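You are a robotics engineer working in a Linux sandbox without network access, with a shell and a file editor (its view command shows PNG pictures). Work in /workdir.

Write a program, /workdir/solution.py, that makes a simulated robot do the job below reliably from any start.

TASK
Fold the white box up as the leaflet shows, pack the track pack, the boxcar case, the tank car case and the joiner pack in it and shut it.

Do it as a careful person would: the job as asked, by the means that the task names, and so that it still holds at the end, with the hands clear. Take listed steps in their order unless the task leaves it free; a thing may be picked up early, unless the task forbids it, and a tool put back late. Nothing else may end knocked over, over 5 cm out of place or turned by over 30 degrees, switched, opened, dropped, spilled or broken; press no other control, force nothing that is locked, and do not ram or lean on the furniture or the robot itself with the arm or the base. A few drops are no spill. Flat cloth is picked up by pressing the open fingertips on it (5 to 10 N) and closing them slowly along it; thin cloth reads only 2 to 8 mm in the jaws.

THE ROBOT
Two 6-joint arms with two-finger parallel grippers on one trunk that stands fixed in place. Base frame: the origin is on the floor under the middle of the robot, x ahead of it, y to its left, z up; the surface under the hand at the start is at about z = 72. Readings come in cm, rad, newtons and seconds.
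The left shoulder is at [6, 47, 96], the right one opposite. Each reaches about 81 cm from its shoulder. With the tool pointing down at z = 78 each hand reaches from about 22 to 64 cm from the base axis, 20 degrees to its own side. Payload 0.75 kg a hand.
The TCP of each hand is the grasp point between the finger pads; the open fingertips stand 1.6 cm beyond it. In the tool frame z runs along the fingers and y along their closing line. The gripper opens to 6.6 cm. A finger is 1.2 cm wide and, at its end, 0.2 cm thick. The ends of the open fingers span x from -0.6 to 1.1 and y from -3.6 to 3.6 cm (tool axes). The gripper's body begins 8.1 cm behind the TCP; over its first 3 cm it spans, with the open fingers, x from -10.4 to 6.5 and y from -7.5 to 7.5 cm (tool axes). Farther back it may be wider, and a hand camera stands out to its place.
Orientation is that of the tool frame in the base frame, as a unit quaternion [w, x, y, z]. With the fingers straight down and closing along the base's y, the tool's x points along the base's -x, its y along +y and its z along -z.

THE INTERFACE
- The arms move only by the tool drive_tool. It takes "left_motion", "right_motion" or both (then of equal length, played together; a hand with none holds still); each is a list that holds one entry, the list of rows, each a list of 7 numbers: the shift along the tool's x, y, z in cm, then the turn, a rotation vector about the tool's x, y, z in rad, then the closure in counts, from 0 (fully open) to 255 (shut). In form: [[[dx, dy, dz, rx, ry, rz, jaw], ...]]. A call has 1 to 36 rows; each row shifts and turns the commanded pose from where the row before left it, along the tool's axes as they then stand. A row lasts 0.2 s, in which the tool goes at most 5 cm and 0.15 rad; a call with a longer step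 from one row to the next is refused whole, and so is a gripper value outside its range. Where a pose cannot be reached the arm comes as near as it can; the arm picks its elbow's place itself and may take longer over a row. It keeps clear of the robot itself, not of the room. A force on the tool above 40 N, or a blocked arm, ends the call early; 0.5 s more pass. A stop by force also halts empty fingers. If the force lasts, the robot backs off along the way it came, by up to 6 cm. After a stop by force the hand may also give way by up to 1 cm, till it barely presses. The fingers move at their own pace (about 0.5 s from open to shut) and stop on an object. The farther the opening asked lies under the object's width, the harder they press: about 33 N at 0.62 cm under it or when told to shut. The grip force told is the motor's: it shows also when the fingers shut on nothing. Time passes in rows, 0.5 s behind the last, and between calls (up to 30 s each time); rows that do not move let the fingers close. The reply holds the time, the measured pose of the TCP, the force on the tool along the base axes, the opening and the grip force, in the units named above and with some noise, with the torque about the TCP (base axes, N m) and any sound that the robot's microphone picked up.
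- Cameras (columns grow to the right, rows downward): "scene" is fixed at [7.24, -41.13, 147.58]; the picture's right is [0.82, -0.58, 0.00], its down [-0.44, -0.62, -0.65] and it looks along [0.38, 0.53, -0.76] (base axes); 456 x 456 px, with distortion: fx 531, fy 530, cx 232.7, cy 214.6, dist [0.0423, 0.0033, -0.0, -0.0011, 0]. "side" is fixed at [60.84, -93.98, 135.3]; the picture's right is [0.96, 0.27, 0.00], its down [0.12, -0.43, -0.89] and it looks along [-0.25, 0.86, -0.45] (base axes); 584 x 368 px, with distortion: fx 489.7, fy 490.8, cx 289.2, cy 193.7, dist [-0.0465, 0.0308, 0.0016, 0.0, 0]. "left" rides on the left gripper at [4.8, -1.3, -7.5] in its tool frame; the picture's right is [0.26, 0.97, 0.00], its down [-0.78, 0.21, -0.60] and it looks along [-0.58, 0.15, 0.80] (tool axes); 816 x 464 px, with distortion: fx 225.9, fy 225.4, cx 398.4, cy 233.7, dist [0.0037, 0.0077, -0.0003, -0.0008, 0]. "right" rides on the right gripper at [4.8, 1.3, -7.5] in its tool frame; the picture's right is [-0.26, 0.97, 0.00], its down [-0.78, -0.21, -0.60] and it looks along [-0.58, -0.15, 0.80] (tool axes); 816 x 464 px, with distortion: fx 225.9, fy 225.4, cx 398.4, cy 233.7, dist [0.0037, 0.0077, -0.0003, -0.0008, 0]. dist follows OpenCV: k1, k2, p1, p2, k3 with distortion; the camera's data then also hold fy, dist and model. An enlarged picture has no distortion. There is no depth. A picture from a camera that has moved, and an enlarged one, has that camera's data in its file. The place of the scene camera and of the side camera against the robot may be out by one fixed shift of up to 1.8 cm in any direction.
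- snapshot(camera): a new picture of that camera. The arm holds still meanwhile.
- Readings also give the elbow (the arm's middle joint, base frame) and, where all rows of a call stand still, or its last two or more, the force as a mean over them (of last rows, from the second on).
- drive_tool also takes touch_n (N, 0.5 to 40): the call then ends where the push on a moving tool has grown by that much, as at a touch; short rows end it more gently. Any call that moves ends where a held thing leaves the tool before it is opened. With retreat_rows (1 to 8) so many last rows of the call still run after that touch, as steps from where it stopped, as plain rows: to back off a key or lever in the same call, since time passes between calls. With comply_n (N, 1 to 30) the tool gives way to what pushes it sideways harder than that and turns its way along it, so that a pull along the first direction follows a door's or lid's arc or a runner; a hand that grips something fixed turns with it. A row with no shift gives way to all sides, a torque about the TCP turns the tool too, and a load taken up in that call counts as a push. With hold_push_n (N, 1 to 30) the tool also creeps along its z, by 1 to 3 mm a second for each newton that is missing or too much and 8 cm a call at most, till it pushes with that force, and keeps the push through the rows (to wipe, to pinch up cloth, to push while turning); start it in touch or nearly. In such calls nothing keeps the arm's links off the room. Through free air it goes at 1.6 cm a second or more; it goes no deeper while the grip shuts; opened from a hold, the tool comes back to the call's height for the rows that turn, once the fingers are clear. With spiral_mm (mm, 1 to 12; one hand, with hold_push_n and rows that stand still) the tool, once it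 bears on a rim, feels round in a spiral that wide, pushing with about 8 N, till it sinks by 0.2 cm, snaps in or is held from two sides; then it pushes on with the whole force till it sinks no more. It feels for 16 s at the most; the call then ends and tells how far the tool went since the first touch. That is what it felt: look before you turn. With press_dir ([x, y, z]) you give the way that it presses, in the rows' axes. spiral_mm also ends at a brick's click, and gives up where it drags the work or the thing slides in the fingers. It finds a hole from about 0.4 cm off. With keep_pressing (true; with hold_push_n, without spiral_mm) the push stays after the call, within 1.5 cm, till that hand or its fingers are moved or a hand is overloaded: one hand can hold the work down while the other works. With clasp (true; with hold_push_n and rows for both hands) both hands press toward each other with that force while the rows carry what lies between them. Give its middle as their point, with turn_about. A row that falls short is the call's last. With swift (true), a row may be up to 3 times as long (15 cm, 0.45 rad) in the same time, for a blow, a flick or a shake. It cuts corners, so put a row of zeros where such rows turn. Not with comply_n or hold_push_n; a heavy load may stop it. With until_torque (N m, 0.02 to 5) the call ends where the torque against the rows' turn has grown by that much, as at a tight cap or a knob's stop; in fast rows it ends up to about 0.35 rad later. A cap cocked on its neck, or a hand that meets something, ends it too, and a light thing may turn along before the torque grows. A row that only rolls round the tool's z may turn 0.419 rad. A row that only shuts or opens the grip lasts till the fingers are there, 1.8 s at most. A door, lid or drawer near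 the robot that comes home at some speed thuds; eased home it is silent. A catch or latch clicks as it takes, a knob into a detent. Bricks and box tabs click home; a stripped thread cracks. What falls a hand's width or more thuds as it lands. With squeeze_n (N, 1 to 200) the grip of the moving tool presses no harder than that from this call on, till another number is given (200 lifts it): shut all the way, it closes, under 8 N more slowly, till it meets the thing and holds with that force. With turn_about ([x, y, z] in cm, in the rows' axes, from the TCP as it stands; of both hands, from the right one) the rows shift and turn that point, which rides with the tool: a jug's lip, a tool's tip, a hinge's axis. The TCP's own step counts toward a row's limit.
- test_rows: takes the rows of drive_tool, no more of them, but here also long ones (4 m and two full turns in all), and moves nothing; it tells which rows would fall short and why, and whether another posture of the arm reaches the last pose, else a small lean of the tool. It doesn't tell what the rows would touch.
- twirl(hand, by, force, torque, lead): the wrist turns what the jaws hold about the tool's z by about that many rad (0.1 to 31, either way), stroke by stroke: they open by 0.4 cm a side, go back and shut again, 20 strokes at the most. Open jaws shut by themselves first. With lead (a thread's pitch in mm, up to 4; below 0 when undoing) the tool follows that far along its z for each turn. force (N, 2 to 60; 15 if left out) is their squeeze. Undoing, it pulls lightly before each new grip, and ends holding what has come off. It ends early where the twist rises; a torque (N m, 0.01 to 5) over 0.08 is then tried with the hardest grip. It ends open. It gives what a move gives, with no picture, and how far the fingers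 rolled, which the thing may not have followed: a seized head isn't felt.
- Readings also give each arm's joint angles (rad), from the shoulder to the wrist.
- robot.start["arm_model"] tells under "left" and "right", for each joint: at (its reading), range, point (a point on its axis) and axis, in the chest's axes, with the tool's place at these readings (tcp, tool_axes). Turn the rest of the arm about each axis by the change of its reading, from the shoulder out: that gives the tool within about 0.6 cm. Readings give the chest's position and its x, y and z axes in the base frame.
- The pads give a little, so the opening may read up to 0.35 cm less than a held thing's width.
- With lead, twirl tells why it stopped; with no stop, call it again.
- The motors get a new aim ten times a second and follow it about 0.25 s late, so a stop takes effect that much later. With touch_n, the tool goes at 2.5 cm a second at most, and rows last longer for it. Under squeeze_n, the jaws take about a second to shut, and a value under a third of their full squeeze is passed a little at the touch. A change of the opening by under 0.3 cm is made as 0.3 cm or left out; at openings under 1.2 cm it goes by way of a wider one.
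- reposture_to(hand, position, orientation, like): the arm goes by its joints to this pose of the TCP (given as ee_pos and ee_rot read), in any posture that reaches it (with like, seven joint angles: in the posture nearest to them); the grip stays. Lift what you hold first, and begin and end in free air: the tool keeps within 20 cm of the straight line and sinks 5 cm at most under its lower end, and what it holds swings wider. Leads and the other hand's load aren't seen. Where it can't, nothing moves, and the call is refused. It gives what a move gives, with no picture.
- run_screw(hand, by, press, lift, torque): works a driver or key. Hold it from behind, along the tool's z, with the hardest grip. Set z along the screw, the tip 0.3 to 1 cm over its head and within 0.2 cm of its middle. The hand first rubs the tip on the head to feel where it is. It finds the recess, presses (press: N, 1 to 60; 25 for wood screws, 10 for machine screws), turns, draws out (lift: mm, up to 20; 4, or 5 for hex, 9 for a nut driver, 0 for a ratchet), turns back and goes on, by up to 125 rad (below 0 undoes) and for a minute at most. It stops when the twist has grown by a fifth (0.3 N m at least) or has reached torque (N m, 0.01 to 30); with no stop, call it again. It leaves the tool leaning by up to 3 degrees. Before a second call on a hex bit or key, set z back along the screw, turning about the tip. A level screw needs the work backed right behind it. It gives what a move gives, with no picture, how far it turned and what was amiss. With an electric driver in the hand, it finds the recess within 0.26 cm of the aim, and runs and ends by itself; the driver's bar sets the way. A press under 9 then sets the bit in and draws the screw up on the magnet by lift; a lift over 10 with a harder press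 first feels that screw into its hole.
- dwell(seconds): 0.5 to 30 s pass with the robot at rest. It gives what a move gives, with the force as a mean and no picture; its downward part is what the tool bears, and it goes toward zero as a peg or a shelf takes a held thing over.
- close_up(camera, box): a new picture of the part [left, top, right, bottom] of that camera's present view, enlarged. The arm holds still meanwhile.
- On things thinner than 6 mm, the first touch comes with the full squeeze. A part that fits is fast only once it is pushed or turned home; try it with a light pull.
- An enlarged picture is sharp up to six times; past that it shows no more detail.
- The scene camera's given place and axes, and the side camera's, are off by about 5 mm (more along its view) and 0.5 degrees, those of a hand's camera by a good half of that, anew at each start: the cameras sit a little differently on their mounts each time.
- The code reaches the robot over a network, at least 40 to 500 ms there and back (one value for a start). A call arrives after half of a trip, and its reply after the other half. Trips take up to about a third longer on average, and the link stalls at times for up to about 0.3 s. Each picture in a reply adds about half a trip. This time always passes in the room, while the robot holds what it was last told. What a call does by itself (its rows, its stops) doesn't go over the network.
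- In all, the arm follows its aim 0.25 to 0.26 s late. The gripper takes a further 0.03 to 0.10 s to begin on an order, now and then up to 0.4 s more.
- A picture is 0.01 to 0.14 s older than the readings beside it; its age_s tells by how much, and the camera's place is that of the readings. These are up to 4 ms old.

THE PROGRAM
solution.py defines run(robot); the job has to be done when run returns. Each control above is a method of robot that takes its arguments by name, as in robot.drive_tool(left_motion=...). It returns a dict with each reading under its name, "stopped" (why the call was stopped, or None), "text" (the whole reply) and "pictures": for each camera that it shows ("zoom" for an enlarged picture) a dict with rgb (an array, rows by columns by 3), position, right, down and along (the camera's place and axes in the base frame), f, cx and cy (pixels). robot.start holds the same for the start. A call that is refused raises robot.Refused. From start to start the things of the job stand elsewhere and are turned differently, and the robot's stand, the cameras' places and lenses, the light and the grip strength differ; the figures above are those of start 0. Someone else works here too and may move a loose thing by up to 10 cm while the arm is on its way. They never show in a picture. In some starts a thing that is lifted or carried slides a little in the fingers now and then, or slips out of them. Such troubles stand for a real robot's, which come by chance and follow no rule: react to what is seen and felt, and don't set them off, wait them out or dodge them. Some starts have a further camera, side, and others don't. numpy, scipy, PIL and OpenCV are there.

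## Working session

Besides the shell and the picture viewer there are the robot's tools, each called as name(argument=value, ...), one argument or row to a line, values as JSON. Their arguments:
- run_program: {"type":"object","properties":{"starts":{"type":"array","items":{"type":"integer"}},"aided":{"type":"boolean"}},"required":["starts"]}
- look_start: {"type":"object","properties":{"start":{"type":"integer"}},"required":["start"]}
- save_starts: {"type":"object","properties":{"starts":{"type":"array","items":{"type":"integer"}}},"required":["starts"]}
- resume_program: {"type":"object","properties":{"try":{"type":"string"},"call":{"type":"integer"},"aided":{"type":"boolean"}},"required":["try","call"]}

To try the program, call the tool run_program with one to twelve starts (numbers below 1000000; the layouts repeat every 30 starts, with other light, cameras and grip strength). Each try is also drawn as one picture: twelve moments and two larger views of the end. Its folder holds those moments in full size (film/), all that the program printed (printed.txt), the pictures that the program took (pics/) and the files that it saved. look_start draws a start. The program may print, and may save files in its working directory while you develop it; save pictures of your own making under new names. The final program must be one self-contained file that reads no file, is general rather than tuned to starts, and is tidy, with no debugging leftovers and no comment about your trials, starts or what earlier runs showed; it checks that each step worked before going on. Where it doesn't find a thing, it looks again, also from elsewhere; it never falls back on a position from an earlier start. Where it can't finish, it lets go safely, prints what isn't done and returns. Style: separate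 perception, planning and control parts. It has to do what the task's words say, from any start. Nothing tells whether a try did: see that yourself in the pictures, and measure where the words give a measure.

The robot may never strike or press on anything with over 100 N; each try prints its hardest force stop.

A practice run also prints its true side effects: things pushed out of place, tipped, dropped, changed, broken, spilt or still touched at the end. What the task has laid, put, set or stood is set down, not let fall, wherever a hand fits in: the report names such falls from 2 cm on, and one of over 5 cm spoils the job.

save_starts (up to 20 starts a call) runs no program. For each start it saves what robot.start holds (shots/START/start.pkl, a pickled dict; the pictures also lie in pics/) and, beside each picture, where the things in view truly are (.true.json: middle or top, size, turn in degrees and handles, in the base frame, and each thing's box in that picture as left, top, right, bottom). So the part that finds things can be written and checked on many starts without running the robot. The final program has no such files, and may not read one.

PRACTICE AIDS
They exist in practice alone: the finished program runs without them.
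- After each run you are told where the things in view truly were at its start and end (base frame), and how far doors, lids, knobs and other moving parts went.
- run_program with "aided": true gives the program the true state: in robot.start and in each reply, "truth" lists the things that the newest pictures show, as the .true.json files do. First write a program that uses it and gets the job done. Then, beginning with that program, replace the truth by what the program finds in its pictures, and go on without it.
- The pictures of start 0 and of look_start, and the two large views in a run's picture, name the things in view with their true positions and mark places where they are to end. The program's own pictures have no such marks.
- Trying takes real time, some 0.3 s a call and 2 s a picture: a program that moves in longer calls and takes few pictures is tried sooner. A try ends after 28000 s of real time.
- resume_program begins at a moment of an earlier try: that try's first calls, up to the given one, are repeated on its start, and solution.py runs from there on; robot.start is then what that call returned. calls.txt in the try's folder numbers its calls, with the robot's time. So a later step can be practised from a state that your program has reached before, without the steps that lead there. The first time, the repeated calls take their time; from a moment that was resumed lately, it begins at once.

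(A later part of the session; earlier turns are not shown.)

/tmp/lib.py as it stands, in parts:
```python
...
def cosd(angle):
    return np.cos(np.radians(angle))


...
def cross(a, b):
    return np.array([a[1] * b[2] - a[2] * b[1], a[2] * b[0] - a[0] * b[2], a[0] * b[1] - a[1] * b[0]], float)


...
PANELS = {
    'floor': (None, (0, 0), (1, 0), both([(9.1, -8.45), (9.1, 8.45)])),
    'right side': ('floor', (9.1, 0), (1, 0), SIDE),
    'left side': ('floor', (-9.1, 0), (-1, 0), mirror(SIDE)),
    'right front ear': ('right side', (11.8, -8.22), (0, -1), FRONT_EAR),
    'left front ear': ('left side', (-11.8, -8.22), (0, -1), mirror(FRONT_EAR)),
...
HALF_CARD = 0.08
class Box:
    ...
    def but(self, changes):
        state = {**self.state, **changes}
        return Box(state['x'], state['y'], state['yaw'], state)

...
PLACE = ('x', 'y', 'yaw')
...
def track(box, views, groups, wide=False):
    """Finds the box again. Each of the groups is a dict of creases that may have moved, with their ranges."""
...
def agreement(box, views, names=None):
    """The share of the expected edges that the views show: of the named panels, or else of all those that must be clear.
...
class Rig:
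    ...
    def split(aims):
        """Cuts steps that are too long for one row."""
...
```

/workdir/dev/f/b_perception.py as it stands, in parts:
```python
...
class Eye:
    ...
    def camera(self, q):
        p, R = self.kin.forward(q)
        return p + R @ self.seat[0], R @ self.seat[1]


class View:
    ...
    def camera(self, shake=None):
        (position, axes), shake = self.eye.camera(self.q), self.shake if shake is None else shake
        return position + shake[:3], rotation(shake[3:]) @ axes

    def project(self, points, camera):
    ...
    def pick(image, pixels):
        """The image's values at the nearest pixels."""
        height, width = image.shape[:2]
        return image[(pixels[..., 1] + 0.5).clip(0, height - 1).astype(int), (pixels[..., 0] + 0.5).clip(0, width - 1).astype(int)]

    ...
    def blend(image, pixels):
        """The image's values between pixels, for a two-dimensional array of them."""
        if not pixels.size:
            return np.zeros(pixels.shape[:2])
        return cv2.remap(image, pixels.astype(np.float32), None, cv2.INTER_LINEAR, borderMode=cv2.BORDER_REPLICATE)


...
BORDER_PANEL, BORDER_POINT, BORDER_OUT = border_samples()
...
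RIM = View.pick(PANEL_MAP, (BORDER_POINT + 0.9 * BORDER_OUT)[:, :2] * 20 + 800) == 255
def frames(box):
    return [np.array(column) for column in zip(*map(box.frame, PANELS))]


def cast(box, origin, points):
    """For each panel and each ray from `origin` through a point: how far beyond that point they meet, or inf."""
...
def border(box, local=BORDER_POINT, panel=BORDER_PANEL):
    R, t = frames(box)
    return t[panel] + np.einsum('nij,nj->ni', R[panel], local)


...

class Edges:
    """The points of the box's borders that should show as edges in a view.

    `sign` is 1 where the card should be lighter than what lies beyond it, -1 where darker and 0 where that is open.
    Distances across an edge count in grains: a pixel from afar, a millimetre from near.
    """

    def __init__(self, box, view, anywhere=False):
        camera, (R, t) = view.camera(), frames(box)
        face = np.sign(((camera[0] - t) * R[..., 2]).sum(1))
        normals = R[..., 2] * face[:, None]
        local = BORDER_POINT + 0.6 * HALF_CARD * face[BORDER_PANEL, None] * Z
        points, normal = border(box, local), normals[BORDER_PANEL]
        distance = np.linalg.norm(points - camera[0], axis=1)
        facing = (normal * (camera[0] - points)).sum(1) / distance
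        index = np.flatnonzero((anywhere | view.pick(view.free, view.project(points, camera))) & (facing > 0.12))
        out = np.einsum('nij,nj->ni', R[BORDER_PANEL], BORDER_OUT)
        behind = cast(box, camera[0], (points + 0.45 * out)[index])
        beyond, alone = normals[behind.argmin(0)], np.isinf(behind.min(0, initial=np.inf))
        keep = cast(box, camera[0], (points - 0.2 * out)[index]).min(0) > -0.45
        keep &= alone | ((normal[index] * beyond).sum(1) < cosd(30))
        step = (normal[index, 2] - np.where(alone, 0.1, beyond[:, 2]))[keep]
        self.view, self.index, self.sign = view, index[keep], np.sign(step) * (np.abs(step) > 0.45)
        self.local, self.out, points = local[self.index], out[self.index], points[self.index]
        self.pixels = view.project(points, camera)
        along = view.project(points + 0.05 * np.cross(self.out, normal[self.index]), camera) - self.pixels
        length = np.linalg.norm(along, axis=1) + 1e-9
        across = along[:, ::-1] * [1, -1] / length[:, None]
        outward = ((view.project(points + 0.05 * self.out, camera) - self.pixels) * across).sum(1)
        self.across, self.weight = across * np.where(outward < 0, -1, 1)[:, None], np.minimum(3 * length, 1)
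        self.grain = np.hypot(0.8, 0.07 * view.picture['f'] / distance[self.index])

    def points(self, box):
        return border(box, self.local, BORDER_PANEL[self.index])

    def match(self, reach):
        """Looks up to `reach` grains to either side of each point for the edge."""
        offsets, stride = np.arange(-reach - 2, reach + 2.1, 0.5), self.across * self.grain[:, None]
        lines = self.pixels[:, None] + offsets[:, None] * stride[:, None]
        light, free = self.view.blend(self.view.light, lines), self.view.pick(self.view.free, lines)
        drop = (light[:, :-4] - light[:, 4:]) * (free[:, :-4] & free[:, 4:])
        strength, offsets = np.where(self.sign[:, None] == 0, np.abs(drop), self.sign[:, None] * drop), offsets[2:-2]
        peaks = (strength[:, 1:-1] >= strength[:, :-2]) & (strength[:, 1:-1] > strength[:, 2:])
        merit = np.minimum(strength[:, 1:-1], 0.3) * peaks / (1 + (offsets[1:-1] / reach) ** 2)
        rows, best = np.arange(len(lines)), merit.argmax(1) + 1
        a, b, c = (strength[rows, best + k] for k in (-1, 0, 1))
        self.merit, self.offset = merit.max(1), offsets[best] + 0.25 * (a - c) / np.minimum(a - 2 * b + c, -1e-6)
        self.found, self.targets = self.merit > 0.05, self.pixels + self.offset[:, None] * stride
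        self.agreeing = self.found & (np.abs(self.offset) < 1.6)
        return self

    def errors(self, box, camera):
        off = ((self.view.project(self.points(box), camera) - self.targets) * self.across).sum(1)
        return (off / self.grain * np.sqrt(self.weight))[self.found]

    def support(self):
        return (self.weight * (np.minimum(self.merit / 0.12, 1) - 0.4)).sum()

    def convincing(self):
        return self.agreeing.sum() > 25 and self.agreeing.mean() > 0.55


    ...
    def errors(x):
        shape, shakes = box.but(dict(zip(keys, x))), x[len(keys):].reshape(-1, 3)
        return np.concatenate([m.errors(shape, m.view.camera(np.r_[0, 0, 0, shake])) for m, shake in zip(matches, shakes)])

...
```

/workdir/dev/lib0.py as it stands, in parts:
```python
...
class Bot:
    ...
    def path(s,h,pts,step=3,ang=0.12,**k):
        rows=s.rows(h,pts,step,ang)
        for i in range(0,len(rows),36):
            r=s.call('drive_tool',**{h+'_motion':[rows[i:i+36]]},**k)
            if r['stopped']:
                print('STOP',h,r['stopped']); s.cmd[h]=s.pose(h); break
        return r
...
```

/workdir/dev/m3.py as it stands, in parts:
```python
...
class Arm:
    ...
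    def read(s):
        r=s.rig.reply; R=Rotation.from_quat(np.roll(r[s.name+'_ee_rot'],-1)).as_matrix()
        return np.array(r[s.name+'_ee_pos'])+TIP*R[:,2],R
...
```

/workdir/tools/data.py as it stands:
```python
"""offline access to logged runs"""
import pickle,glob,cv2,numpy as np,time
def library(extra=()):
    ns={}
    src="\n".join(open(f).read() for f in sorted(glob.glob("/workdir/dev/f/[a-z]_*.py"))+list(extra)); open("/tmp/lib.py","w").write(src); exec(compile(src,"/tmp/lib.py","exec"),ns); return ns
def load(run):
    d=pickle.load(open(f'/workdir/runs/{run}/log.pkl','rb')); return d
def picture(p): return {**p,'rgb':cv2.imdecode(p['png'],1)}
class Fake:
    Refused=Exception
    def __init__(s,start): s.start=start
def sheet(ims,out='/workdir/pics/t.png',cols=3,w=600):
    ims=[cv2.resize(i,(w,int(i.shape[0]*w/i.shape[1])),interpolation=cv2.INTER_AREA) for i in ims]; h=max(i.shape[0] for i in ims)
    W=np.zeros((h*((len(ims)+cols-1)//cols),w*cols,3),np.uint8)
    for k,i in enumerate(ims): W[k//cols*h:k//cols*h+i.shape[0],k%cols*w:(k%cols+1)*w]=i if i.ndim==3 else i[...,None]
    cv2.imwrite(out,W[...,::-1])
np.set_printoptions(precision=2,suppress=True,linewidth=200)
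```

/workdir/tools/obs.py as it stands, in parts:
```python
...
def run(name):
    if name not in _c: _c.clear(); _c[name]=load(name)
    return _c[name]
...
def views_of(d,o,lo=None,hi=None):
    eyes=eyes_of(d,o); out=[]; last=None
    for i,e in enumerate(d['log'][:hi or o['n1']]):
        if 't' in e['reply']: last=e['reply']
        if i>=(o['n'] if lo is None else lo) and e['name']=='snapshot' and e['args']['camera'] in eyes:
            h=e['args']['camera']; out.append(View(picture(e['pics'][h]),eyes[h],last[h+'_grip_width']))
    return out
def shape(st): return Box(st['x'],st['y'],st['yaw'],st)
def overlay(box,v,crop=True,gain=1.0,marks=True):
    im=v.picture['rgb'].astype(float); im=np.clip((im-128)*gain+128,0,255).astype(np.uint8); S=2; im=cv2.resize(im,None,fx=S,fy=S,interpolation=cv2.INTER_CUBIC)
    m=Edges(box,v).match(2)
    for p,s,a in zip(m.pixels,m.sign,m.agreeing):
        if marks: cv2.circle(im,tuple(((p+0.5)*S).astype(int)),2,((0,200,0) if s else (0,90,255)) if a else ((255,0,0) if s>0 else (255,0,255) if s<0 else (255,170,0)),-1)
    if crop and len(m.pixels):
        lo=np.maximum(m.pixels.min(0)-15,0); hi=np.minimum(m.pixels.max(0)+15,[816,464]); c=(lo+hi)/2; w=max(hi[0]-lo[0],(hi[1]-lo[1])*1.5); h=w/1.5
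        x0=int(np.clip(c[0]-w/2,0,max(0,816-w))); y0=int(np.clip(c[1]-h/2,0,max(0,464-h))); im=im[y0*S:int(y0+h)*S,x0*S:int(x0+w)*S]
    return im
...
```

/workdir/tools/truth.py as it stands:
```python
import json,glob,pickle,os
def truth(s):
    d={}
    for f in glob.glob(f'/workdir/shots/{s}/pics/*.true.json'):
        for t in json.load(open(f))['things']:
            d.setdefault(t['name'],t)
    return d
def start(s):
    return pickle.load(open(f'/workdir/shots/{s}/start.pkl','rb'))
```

View /workdir/pics/t.png

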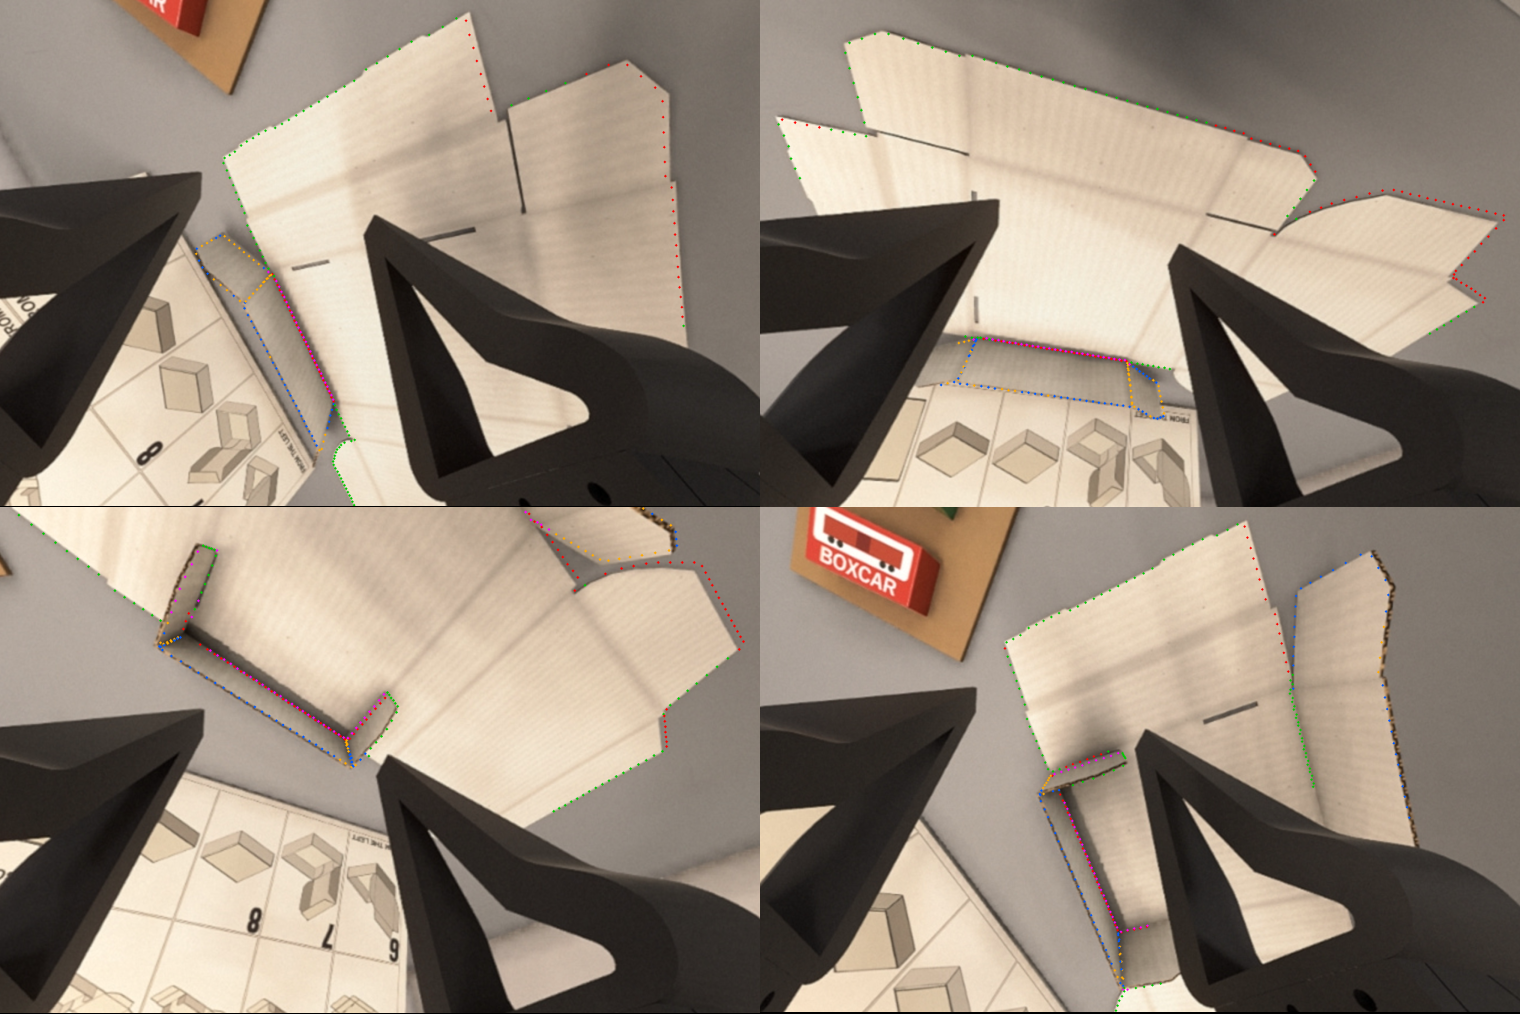

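```bash
cd /workdir; sed -n '120,$p' /tmp/mock/all.txt | grep -v "^  File\|^    \|Traceback\|fold_ears hands\|fold_front hands\|^Trouble" | cut -c1-150; cat > tools/ev.py <<'EOF'
import sys; sys.path.insert(0,'/workdir/tools')
from obs import *
short=lambda k: k if k in PLACE else ''.join(w[0] for w in k.split())
d=run(sys.argv[1]); ims=[]
for k in map(int,sys.argv[2:]):
    o=d['obs'][k]; vs=views_of(d,o)[:2]; b=track(shape(o['box']),vs,o['groups']); names=[n for g in o['groups'] for n in g]
    print(k,' '.join('%s %.1f(%+.1f)'%(short(n),o['true'][n],b[n]-o['true'][n]) for n in[*PLACE,*names]),'%.2f'%agreement(b,vs),[round(agreement(b,vs,[n]),2) for n in names])
    ims+=[overlay(b,v) for v in vs]
sheet(ims,cols=2 if len(ims)<5 else 3,w=760 if len(ims)<5 else 600)
EOF
python3 tools/ev.py 062_start6 13 44 54
```

```text
   obs raise_flapleft lid wing left 2 0.7s [ 32.7  38.  -15.5] {'x': -0.0, 'y': -0.2, 'yaw': -0.0, 'left lid wing': -46.9}
Trying to crease the wings and the tuck flap: the box is no longer where it was
   obs shut right 4 3.3s [29.  16.8 -2. ] {'x': 0.0, 'y': 0.0, 'yaw': -0.1, 'back wall': 0.1, 'lid': -0.1}
undone [] robot 1992 calls 549 pics 177 cpu 83
LAYOUT 15
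   obs raise_flapright side left 2 0.9s [37.5 10.4 10.5] {'x': 0.1, 'y': -0.3, 'yaw': -0.2, 'right side': -2.6, 'right front ear': 0.2, 'right back ea
   obs raise_flapleft lid wing left 2 0.7s [41.6  4.9  3.2] {'x': 0.0, 'y': -0.3, 'yaw': -0.2, 'left lid wing': 7.1}
   obs shut right 4 4.3s [38.5  1.6 -4.3] {'x': 0.1, 'y': 0.6, 'yaw': -0.2, 'back wall': 9.1, 'lid': -9.2}
undone [] robot 1648 calls 472 pics 150 cpu 72
LAYOUT 16
Trying to pack the box: there is no room for the next step
Trying to pack the box: there is no room for the next step
LAYOUT 17
   !! survey0 room ('left', np.float64(-1.0), array([15., 60., 33.]))
   obs raise_flapleft lid wing left 2 0.7s [ 37.9  22.1 -21.8] {'x': -0.0, 'y': -0.0, 'yaw': 0.0, 'left lid wing': -18.0}
   obs raise_flapleft lid wing left 2 0.7s [ 38.1  21.8 -25.1] {'x': 0.0, 'y': -0.0, 'yaw': 0.1, 'left lid wing': -36.8}
   obs raise_flapleft lid wing left 2 0.7s [ 38.   21.9 -25.8] {'x': -0.0, 'y': -0.0, 'yaw': 0.0, 'left lid wing': 8.1}
   obs shut right 2 1.6s [38.5 13.5  1.5] {'x': 0.1, 'y': 0.1, 'yaw': 0.0, 'back wall': -0.3, 'lid': 0.5, 'lid flap': -13.3}
Trying to shut the lid: the right hand cannot reach [37.9  7.2 13.9]
Trying to shut the lid: the box is no longer where it was
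LAYOUT 18
Trying to shut the lid: the right hand cannot reach [32.6  7.2 13.8]
   obs shut right 2 1.8s [31.5 14.   2.2] {'x': 0.0, 'y': -0.0, 'yaw': -0.1, 'back wall': 1.1, 'lid': -1.7, 'lid flap': 6.7}
   obs shut right 2 1.2s [31.5 15.   2.5] {'x': -0.1, 'y': 1.0, 'yaw': -0.1, 'back wall': 11.3, 'lid': -11.6}
undone [] robot 1707 calls 476 pics 144 cpu 65
LAYOUT 19
   obs fold_ears left 4 2.0s [38.2 22.1  1.1] {'x': -0.0, 'y': 0.0, 'yaw': 0.1, 'left front ear': -0.2, 'left back ear': 0.3}
   obs raise_flapleft lid wing left 2 0.8s [ 35.7  15.6 -26.6] {'x': -0.0, 'y': 0.1, 'yaw': 0.1, 'left lid wing': -54.2}
   obs raise_flapleft lid wing left 2 0.7s [ 35.   15.9 -27. ] {'x': -0.0, 'y': 0.1, 'yaw': 0.1, 'left lid wing': -34.4}
   obs raise_flaplid flap left 4 1.6s [ 34.   16.7 -27.4] {'x': -0.0, 'y': -0.0, 'yaw': 0.1, 'lid flap': -0.5}
Trying to pack the box: the box is no longer where it was
undone [] robot 1865 calls 528 pics 166 cpu 75
LAYOUT 20
   obs raise_flapleft lid wing left 2 0.8s [ 35.7  17.  -28.2] {'x': -0.0, 'y': -0.1, 'yaw': -0.0, 'left lid wing': -60.8}
Trying to crease the wings and the tuck flap: the box is no longer where it was
   obs raise_flapleft lid wing left 2 0.8s [ 35.3  15.8 -28.1] {'x': -0.0, 'y': -0.1, 'yaw': -0.0, 'left lid wing': -56.4}
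Trying to crease the wings and the tuck flap: the box is no longer where it was
   obs raise_flapleft lid wing left 2 0.7s [ 35.9  15.4 -28.1] {'x': -0.0, 'y': -0.1, 'yaw': -0.1, 'left lid wing': -7.3}
   obs raise_flaplid flap left 2 0.7s [ 36.   14.6 -29.1] {'x': -0.0, 'y': -0.3, 'yaw': 0.0, 'lid flap': -3.8}
LAYOUT 21
   obs raise_flapright side left 2 0.9s [ 38.7  21.  -25.6] {'x': 0.0, 'y': 0.0, 'yaw': -0.0, 'right side': -3.2, 'right front ear': -0.4, 'right back
   obs raise_flapright lid wing left 4 1.5s [36.6  9.5  3.3] {'x': -0.0, 'y': -0.0, 'yaw': 0.0, 'right lid wing': 0.6}
   obs raise_flapleft lid wing left 2 0.7s [ 40.6  12.9 -15.5] {'x': -0.0, 'y': -0.0, 'yaw': 0.1, 'left lid wing': 4.8}
Trying to pack the box: the joiner pack is not in the jaws
   !! stowjoiner pack drop ('joiner pack', array([37.11, 10.24, -0.34]))
Trying to pack the box: no hand can reach the boxcar case
LAYOUT 22
   !! survey0 room ('left', np.float64(0.1), array([35., 62., 28.]))
   obs fold_ears left 4 2.1s [ 42.9  23.6 -17.1] {'x': -0.1, 'y': -0.1, 'yaw': 0.1, 'left front ear': 0.4, 'left back ear': -0.3}
Trying to crease the wings and the tuck flap: the box is no longer where it was
Trying to crease the wings and the tuck flap: the box is no longer where it was
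LAYOUT 23
   obs shut right 2 1.7s [36.6  8.2 -9. ] {'x': -0.1, 'y': 0.3, 'yaw': 0.1, 'back wall': 2.1, 'lid': -2.9, 'lid flap': 2.0}
undone [] robot 1735 calls 484 pics 148 cpu 69
LAYOUT 24
   !! survey0 room ('left', np.float64(-0.8), array([54., 49., 25.]))
   !! survey0 links-room ('left', np.float64(3.0))
   obs raise_flapright side left 2 0.9s [38.8 10.6 12.7] {'x': -0.1, 'y': -0.0, 'yaw': -0.0, 'right side': -2.4, 'right front ear': 1.0, 'right back e
Trying to crease the wings and the tuck flap: the box is no longer where it was
   obs raise_flapleft lid wing left 4 1.8s [40.2  9.3 -4.1] {'x': -0.1, 'y': -0.1, 'yaw': 0.1, 'left lid wing': 1.0}
   obs raise_flaplid flap left 4 1.7s [39.8  9.3 -0.1] {'x': -0.1, 'y': -0.1, 'yaw': -0.0, 'lid flap': -0.7}
   obs shut right 2 1.5s [ 40.7   4.2 -11.8] {'x': -0.1, 'y': 0.0, 'yaw': -0.0, 'back wall': 0.2, 'lid': -0.5, 'lid flap': 2.8}
   obs shut right 6 7.6s [ 40.2   4.4 -11.3] {'x': -0.1, 'y': 0.0, 'yaw': -0.1, 'back wall': -0.9, 'lid': 0.9}
undone [] robot 1733 calls 491 pics 159 cpu 75
LAYOUT 25
   !! survey0 room ('left', np.float64(-0.0), array([14., 58., 34.]))
   obs raise_flapleft lid wing left 2 0.7s [ 39.8   7.1 -13.8] {'x': -0.1, 'y': -0.0, 'yaw': -0.0, 'left lid wing': 8.9}
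   obs shut right 2 1.8s [38.   8.5 -9.8] {'x': -0.1, 'y': 0.1, 'yaw': -0.2, 'back wall': -0.9, 'lid': 0.8, 'lid flap': -2.8}
   obs shut right 4 2.9s [37.8  8.8 -9.2] {'x': -0.1, 'y': 0.0, 'yaw': -0.0, 'back wall': -0.5, 'lid': 0.6}
undone [] robot 1749 calls 494 pics 153 cpu 72
LAYOUT 26
   !! survey0 room ('left', np.float64(-0.8), array([30., 64., 27.]))
   !! survey0 links-room ('left', np.float64(2.9))
   obs raise_flapleft lid wing left 2 0.7s [43.8  4.3  5.6] {'x': -0.1, 'y': -0.1, 'yaw': -0.1, 'left lid wing': -58.2}
Trying to crease the wings and the tuck flap: the box is no longer where it was
   obs raise_flapleft lid wing left 2 0.7s [43.5  4.2  5.6] {'x': -0.1, 'y': -0.1, 'yaw': -0.1, 'left lid wing': -20.9}
undone [] robot 1742 calls 497 pics 154 cpu 67
LAYOUT 27
   !! survey0 room ('left', np.float64(-0.1), array([15., 60., 33.]))
   obs raise_flapleft lid wing left 2 0.7s [44.9  6.9  0.1] {'x': -0.0, 'y': -0.1, 'yaw': 0.1, 'left lid wing': 6.3}
   !! stowjoiner pack box ('left', np.float64(0.1), array([53., 13.,  7.]))
undone [] robot 1671 calls 468 pics 142 cpu 67
LAYOUT 28
   !! survey0 room ('left', np.float64(-0.4), array([27., 61., 25.]))
   !! survey0 links-room ('left', np.float64(2.6))
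   obs raise_flapright lid wing left 2 0.6s [41.8  7.8  8.7] {'x': -0.0, 'y': -0.1, 'yaw': 0.1, 'right lid wing': -7.2}
Trying to crease the wings and the tuck flap: the box is no longer where it was
   obs raise_flapleft lid wing left 2 0.7s [43.9  7.9  0.4] {'x': -0.0, 'y': -0.0, 'yaw': -0.0, 'left lid wing': -2.9}
undone [] robot 1805 calls 509 pics 163 cpu 77
LAYOUT 29
   obs raise_flapleft lid wing left 2 0.8s [ 40.9  18.8 -18.8] {'x': -0.1, 'y': -0.0, 'yaw': 0.0, 'left lid wing': -3.8}
   obs raise_back left 4 1.6s [33.9 18.2 10.2] {'x': -0.1, 'y': -0.1, 'yaw': 0.0}
   obs shut right 2 4.1s [32.7 18.3  2.2] {'x': -0.0, 'y': 0.1, 'yaw': -0.2, 'back wall': -1.3, 'lid': 1.5, 'lid flap': -2.1}
Trying to shut the lid: the right hand cannot reach [32.6 11.8 10.7]
undone [] robot 1945 calls 539 pics 167 cpu 103
13 x 39.9(-0.6) y 28.0(-0.2) yaw 10.5(-2.0) ls 0.4(+23.8) 0.44 [np.float64(0.33)]
44 x 43.9(-1.6) y 17.3(-0.8) yaw 28.5(+0.2) rlw 100.9(-19.3) 0.29 [np.float64(0.63)]
54 x 47.6(-0.4) y 18.1(-0.0) yaw 10.5(-0.0) llw 95.6(+8.6) 0.43 [np.float64(0.0)]
```

View /workdir/pics/t.png

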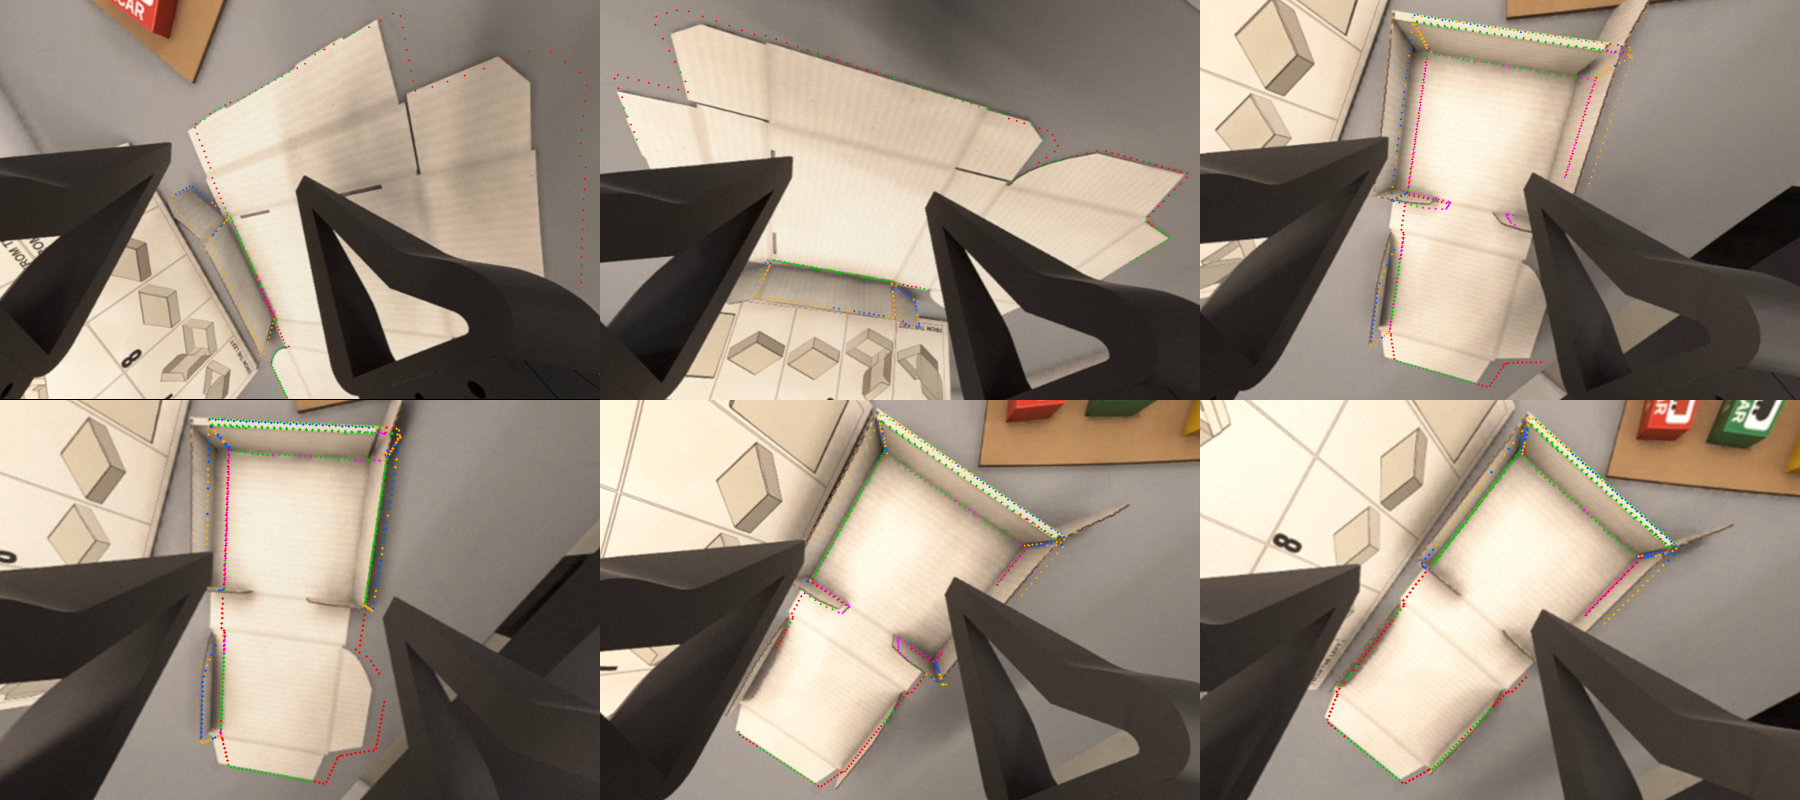

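```bash
cd /workdir; python3 - <<'EOF'
import sys; sys.path.insert(0,'/workdir/tools')
from obs import *
d=run('062_start6'); ims=[]
for k,i in ((44,0),(68,0),(71,0),(71,3)):
    o=d['obs'][k]; v=views_of(d,o)[i]; ims.append(overlay(shape(o['true']),v,marks=False))
sheet(ims,cols=2,w=900)
EOF
```

```text
(no output)
```

View /workdir/pics/t.png

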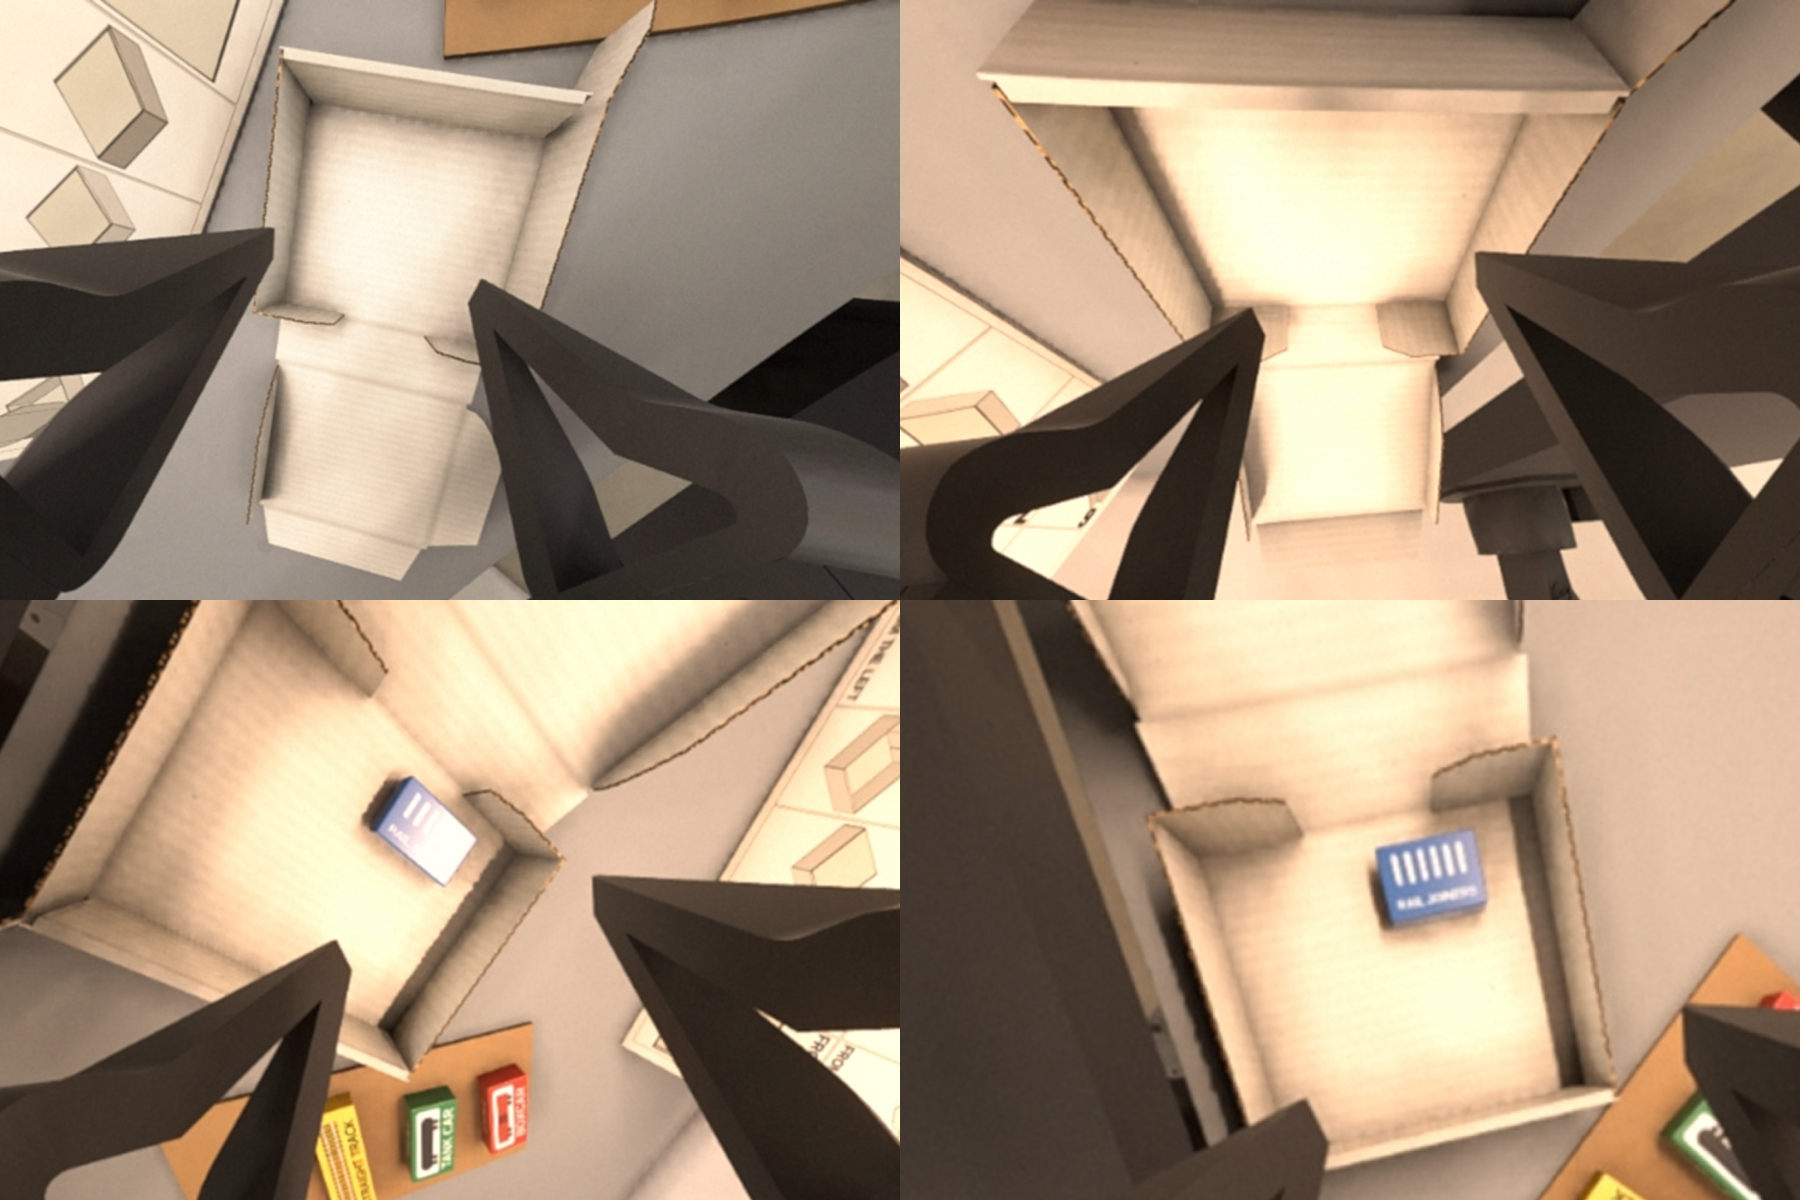

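```bash
cd /workdir; python3 - <<'EOF'
import re
p='dev/f/b_perception.py'; s=open(p).read()
a=s.index('class Edges:'); b=s.index('    def errors(self, box, camera):')
new='''class Edges:
    """The points of the box's borders that should show as edges in a view.

    A cut edge that is turned to the camera shows as a thin brown line (`cut`). Other edges show as steps: `sign` is 1
    where the card should be lighter than what lies beyond it, -1 where darker and 0 where that is open. Hollow creases
    show too softly to be of use. Distances across an edge count in grains: a pixel from afar, a millimetre from near.
    """

    def __init__(self, box, view, anywhere=False):
        camera, (R, t) = view.camera(), frames(box)
        face = np.sign(((camera[0] - t) * R[..., 2]).sum(1))
        normals, out = R[..., 2] * face[:, None], np.einsum('nij,nj->ni', R[BORDER_PANEL], BORDER_OUT)
        normal, sight = normals[BORDER_PANEL], camera[0] - border(box)
        distance = np.linalg.norm(sight, axis=1)
        sight, along = sight / distance[:, None], np.cross(out, normal)
        facing, cut = (normal * sight).sum(1), RIM & ((out * sight).sum(1) > 0.3) & (np.abs(normal[:, 2]) < 0.9)
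        local = BORDER_POINT + 0.6 * HALF_CARD * (face[BORDER_PANEL] * ~cut)[:, None] * Z
        points, outward = border(box, local), np.cross(sight, along)
        outward *= np.sign((outward * out).sum(1, keepdims=True)) / np.linalg.norm(outward, axis=1, keepdims=True)
        index = np.flatnonzero((anywhere | view.pick(view.free, view.project(points, camera))) & ((facing > 0.12) | cut))
        behind = cast(box, camera[0], (points + 0.3 * outward)[index])
        beyond, gap = normals[behind.argmin(0)], behind.min(0, initial=np.inf)
        hollow = (gap < 1.5) & ((beyond * out[index]).sum(1) < 0.5)
        keep = (cast(box, camera[0], (points - 0.1 * outward)[index]).min(0, initial=np.inf) > -0.5) & (gap > -0.5)
        keep &= cut[index] | np.isinf(gap) | ~hollow & ((normal[index] * beyond).sum(1) < cosd(30))
        step = (normal[index, 2] - np.where(np.isinf(gap), 0.1, beyond[:, 2]))[keep]
        self.view, self.index, self.sign = view, index[keep], np.sign(step) * (np.abs(step) > 0.45)
        self.local, self.out, self.cut, points = (a[self.index] for a in (local, outward, cut, points))
        self.pixels = view.project(points, camera)
        self.along = view.project(points + 0.2 * along[self.index], camera) - self.pixels
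        length = np.linalg.norm(self.along, axis=1) + 1e-9
        across = self.along[:, ::-1] * [1, -1] / length[:, None]
        ahead = ((view.project(points + 0.05 * self.out, camera) - self.pixels) * across).sum(1)
        self.across, self.weight = across * np.where(ahead < 0, -1, 1)[:, None], np.minimum(0.75 * length, 1)
        self.grain = np.hypot(0.8, 0.07 * view.picture['f'] / distance[self.index])

    def points(self, box):
        return border(box, self.local, BORDER_PANEL[self.index])

    def strength(self, offsets):
        """How much like its edge the picture looks at these offsets (half a grain apart) from each point."""
        lines = self.pixels[:, None] + offsets[:, None] * (self.across * self.grain[:, None])[:, None]
        light, warmth = (sum(self.view.blend(image, lines + k * self.along[:, None]) for k in (-1, 0, 1)) / 3
                         for image in (self.view.light, self.view.warmth))
        free, pale = self.view.pick(self.view.free, lines), light - 1.5 * warmth
        drop = (light + 0.5 * warmth)[:, 2:-6] - (light + 0.5 * warmth)[:, 6:-2]
        step = np.where(self.sign[:, None] == 0, 0.6 * np.abs(drop), self.sign[:, None] * drop)
        line = np.minimum(pale[:, :-8], pale[:, 8:]) - pale[:, 4:-4]
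        return np.where(self.cut[:, None], 1.5 * line.clip(0) + 0.3 * np.abs(drop), step) * (free[:, 2:-6] & free[:, 6:-2])

    def match(self, reach):
        """Looks up to `reach` grains to either side of each point for the edge."""
        offsets, stride = np.arange(-reach - 3, reach + 3.1, 0.5), self.across * self.grain[:, None]
        strength, offsets = self.strength(offsets), offsets[4:-4]
        peaks = (strength[:, 1:-1] >= strength[:, :-2]) & (strength[:, 1:-1] > strength[:, 2:])
        merit = np.minimum(strength[:, 1:-1], 0.3) * peaks / (1 + (offsets[1:-1] / reach) ** 2)
        rows, best = np.arange(len(strength)), merit.argmax(1) + 1
        a, b, c = (strength[rows, best + k] for k in (-1, 0, 1))
        self.merit, self.offset = merit.max(1), offsets[best] + 0.25 * (a - c) / np.minimum(a - 2 * b + c, -1e-6)
        self.found, self.targets = self.merit > 0.05, self.pixels + self.offset[:, None] * stride
        self.agreeing = self.found & (np.abs(self.offset) < 1.6)
        return self

'''
s=s[:a]+new+s[b:]
s=s.replace('''        if not pixels.size:
            return np.zeros(pixels.shape[:2])''','''        if not pixels.size:
            return np.zeros(pixels.shape[:2])''')
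open(p,'w').write(s)
p='tools/obs.py'; s=open(p).read()
s=s.replace("for p,s,a in zip(m.pixels,m.sign,m.agreeing):","for p,s,a,c in zip(m.pixels,m.sign,m.agreeing,m.cut):").replace("((0,200,0) if s else (0,90,255)) if a else ((255,0,0) if s>0 else (255,0,255) if s<0 else (255,170,0))","((0,220,220) if c else (0,200,0) if s else (0,90,255)) if a else ((255,0,255) if c else (255,0,0) if s else (255,170,0))")
open(p,'w').write(s)
EOF
cat > tools/ev2.py <<'EOF'
import sys; sys.path.insert(0,'/workdir/tools')
from obs import *
short=lambda k: k if k in PLACE else ''.join(w[0] for w in k.split())
for name in sys.argv[1:]:
  d=run(name)
  for k,o in enumerate(d['obs']):
    if o['groups'] is None: continue
    vs=views_of(d,o)[:2]; names=[n for g in o['groups'] for n in g]; t0=time.time()
    prior=shape(o['box']).but({n:o['true'][n] for n in PANELS if n not in names and n!='floor'})
    b=track(prior,vs,o['groups'])
    print(k,' '.join('%s %.0f(%+.1f)'%(short(n),o['true'][n],b[n]-o['true'][n]) for n in[*PLACE,*names]),'| %.2f'%agreement(b,vs),*['%.2f'%agreement(b,vs,[n]) for n in names])
EOF
python3 tools/ev2.py 062_start6
```

```text
1 x 31(-0.0) y 27(+0.0) yaw 34(-0.5) rs 5(+0.2) | 0.72 0.96
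3 x 31(+0.1) y 27(-0.1) yaw 34(+0.1) rs 26(-2.4) | 0.85 0.96
5 x 31(+0.1) y 27(-0.1) yaw 34(+0.2) rs 46(-2.4) | 0.79 0.95
7 x 31(+0.0) y 27(-0.0) yaw 34(+0.3) rs 64(-0.8) | 0.78 0.96
9 x 31(+0.1) y 27(+0.0) yaw 34(+0.2) rs 90(+14.9) rfe -32(-8.8) rbe -32(-3.0) | 0.92 0.47 0.50 0.55
11 x 40(+0.1) y 28(-0.1) yaw 11(+0.2) | 0.98
13 x 40(+0.1) y 28(-0.0) yaw 11(-0.7) ls 0(+1.1) | 0.89 0.88
15 x 40(+0.2) y 28(-0.0) yaw 11(-0.6) ls 8(+1.5) | 0.91 0.83
17 x 40(+0.1) y 28(-0.0) yaw 11(-0.8) ls 26(+1.9) | 0.96 0.90
19 x 40(+0.2) y 28(+0.0) yaw 11(-0.8) ls 47(+0.7) | 0.97 0.96
21 x 40(+0.2) y 28(-0.0) yaw 10(-0.4) ls 86(-1.9) lfe -14(+1.0) lbe -14(-0.7) | 0.98 0.93 0.89 0.81
24 x 40(+0.1) y 28(-0.1) yaw 12(-0.7) rfe 92(-0.1) rbe 92(+1.7) | 0.91 0.68 0.77
26 x 37(+0.0) y 26(-0.1) yaw 1(-0.6) | 0.91
28 x 37(+0.1) y 26(+0.0) yaw -0(+0.2) | 0.66
30 x 37(+0.1) y 26(-0.1) yaw 1(-0.3) lbe 92(+0.5) | 0.87 0.86
32 x 32(+0.1) y 20(-0.1) yaw -9(-0.5) | 0.82
34 x 33(-2.1) y 13(-0.3) yaw -4(+7.3) fw 90(+10.7) | 0.21 0.22
36 x 45(+0.1) y 18(-0.1) yaw 28(+0.4) | 0.84
38 x 44(+0.1) y 17(-0.1) yaw 29(+0.1) rlw 10(-0.3) | 0.80 0.97
40 x 44(+0.1) y 17(-0.2) yaw 29(+0.4) rlw 34(-1.7) | 0.83 0.95
42 x 44(+0.1) y 17(-0.2) yaw 30(-0.5) rlw 54(-0.9) | 0.82 0.81
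44 x 44(+0.1) y 17(-0.1) yaw 29(+0.0) rlw 101(+1.7) | 0.93 0.86
46 x 47(+0.0) y 18(-0.1) yaw 11(-0.7) | 0.92
48 x 47(+0.0) y 18(-0.1) yaw 11(-0.4) llw 10(-0.8) | 0.78 0.97
50 x 47(+0.1) y 18(-0.1) yaw 11(-0.4) llw 33(+2.6) | 0.83 0.94
52 x 48(+0.0) y 18(-0.2) yaw 11(-0.4) llw 50(+3.1) | 0.80 0.95
54 x 48(+0.1) y 18(-0.1) yaw 11(-0.6) llw 96(-0.8) | 0.68 0.90
56 x 48(-0.7) y 18(-0.3) yaw 11(+0.1) lf 0(-0.4) | 0.21 0.65
58 x 48(+0.1) y 18(-0.2) yaw 11(-0.0) lf 0(-0.1) | 0.80 0.97
60 x 48(+0.1) y 18(-0.1) yaw 11(-0.1) lf 10(-0.4) | 0.76 0.97
62 x 48(+0.0) y 18(-0.1) yaw 11(-0.1) lf 31(-3.2) | 0.76 0.97
64 x 48(+0.1) y 18(-0.2) yaw 11(+0.0) lf 50(+0.2) | 0.63 0.47
66 x 36(+0.0) y 14(-0.1) yaw 11(+0.1) | 0.92
68 x 36(+1.0) y 14(-0.1) yaw 10(+0.1) bw 36(+29.3) l 7(+23.2) | 0.56 0.08 0.22
70 x 30(-0.1) y 8(-0.1) yaw 1(-0.2) | 0.79
71 x 30(+0.1) y 8(+0.2) yaw 1(-0.2) | 0.06
```

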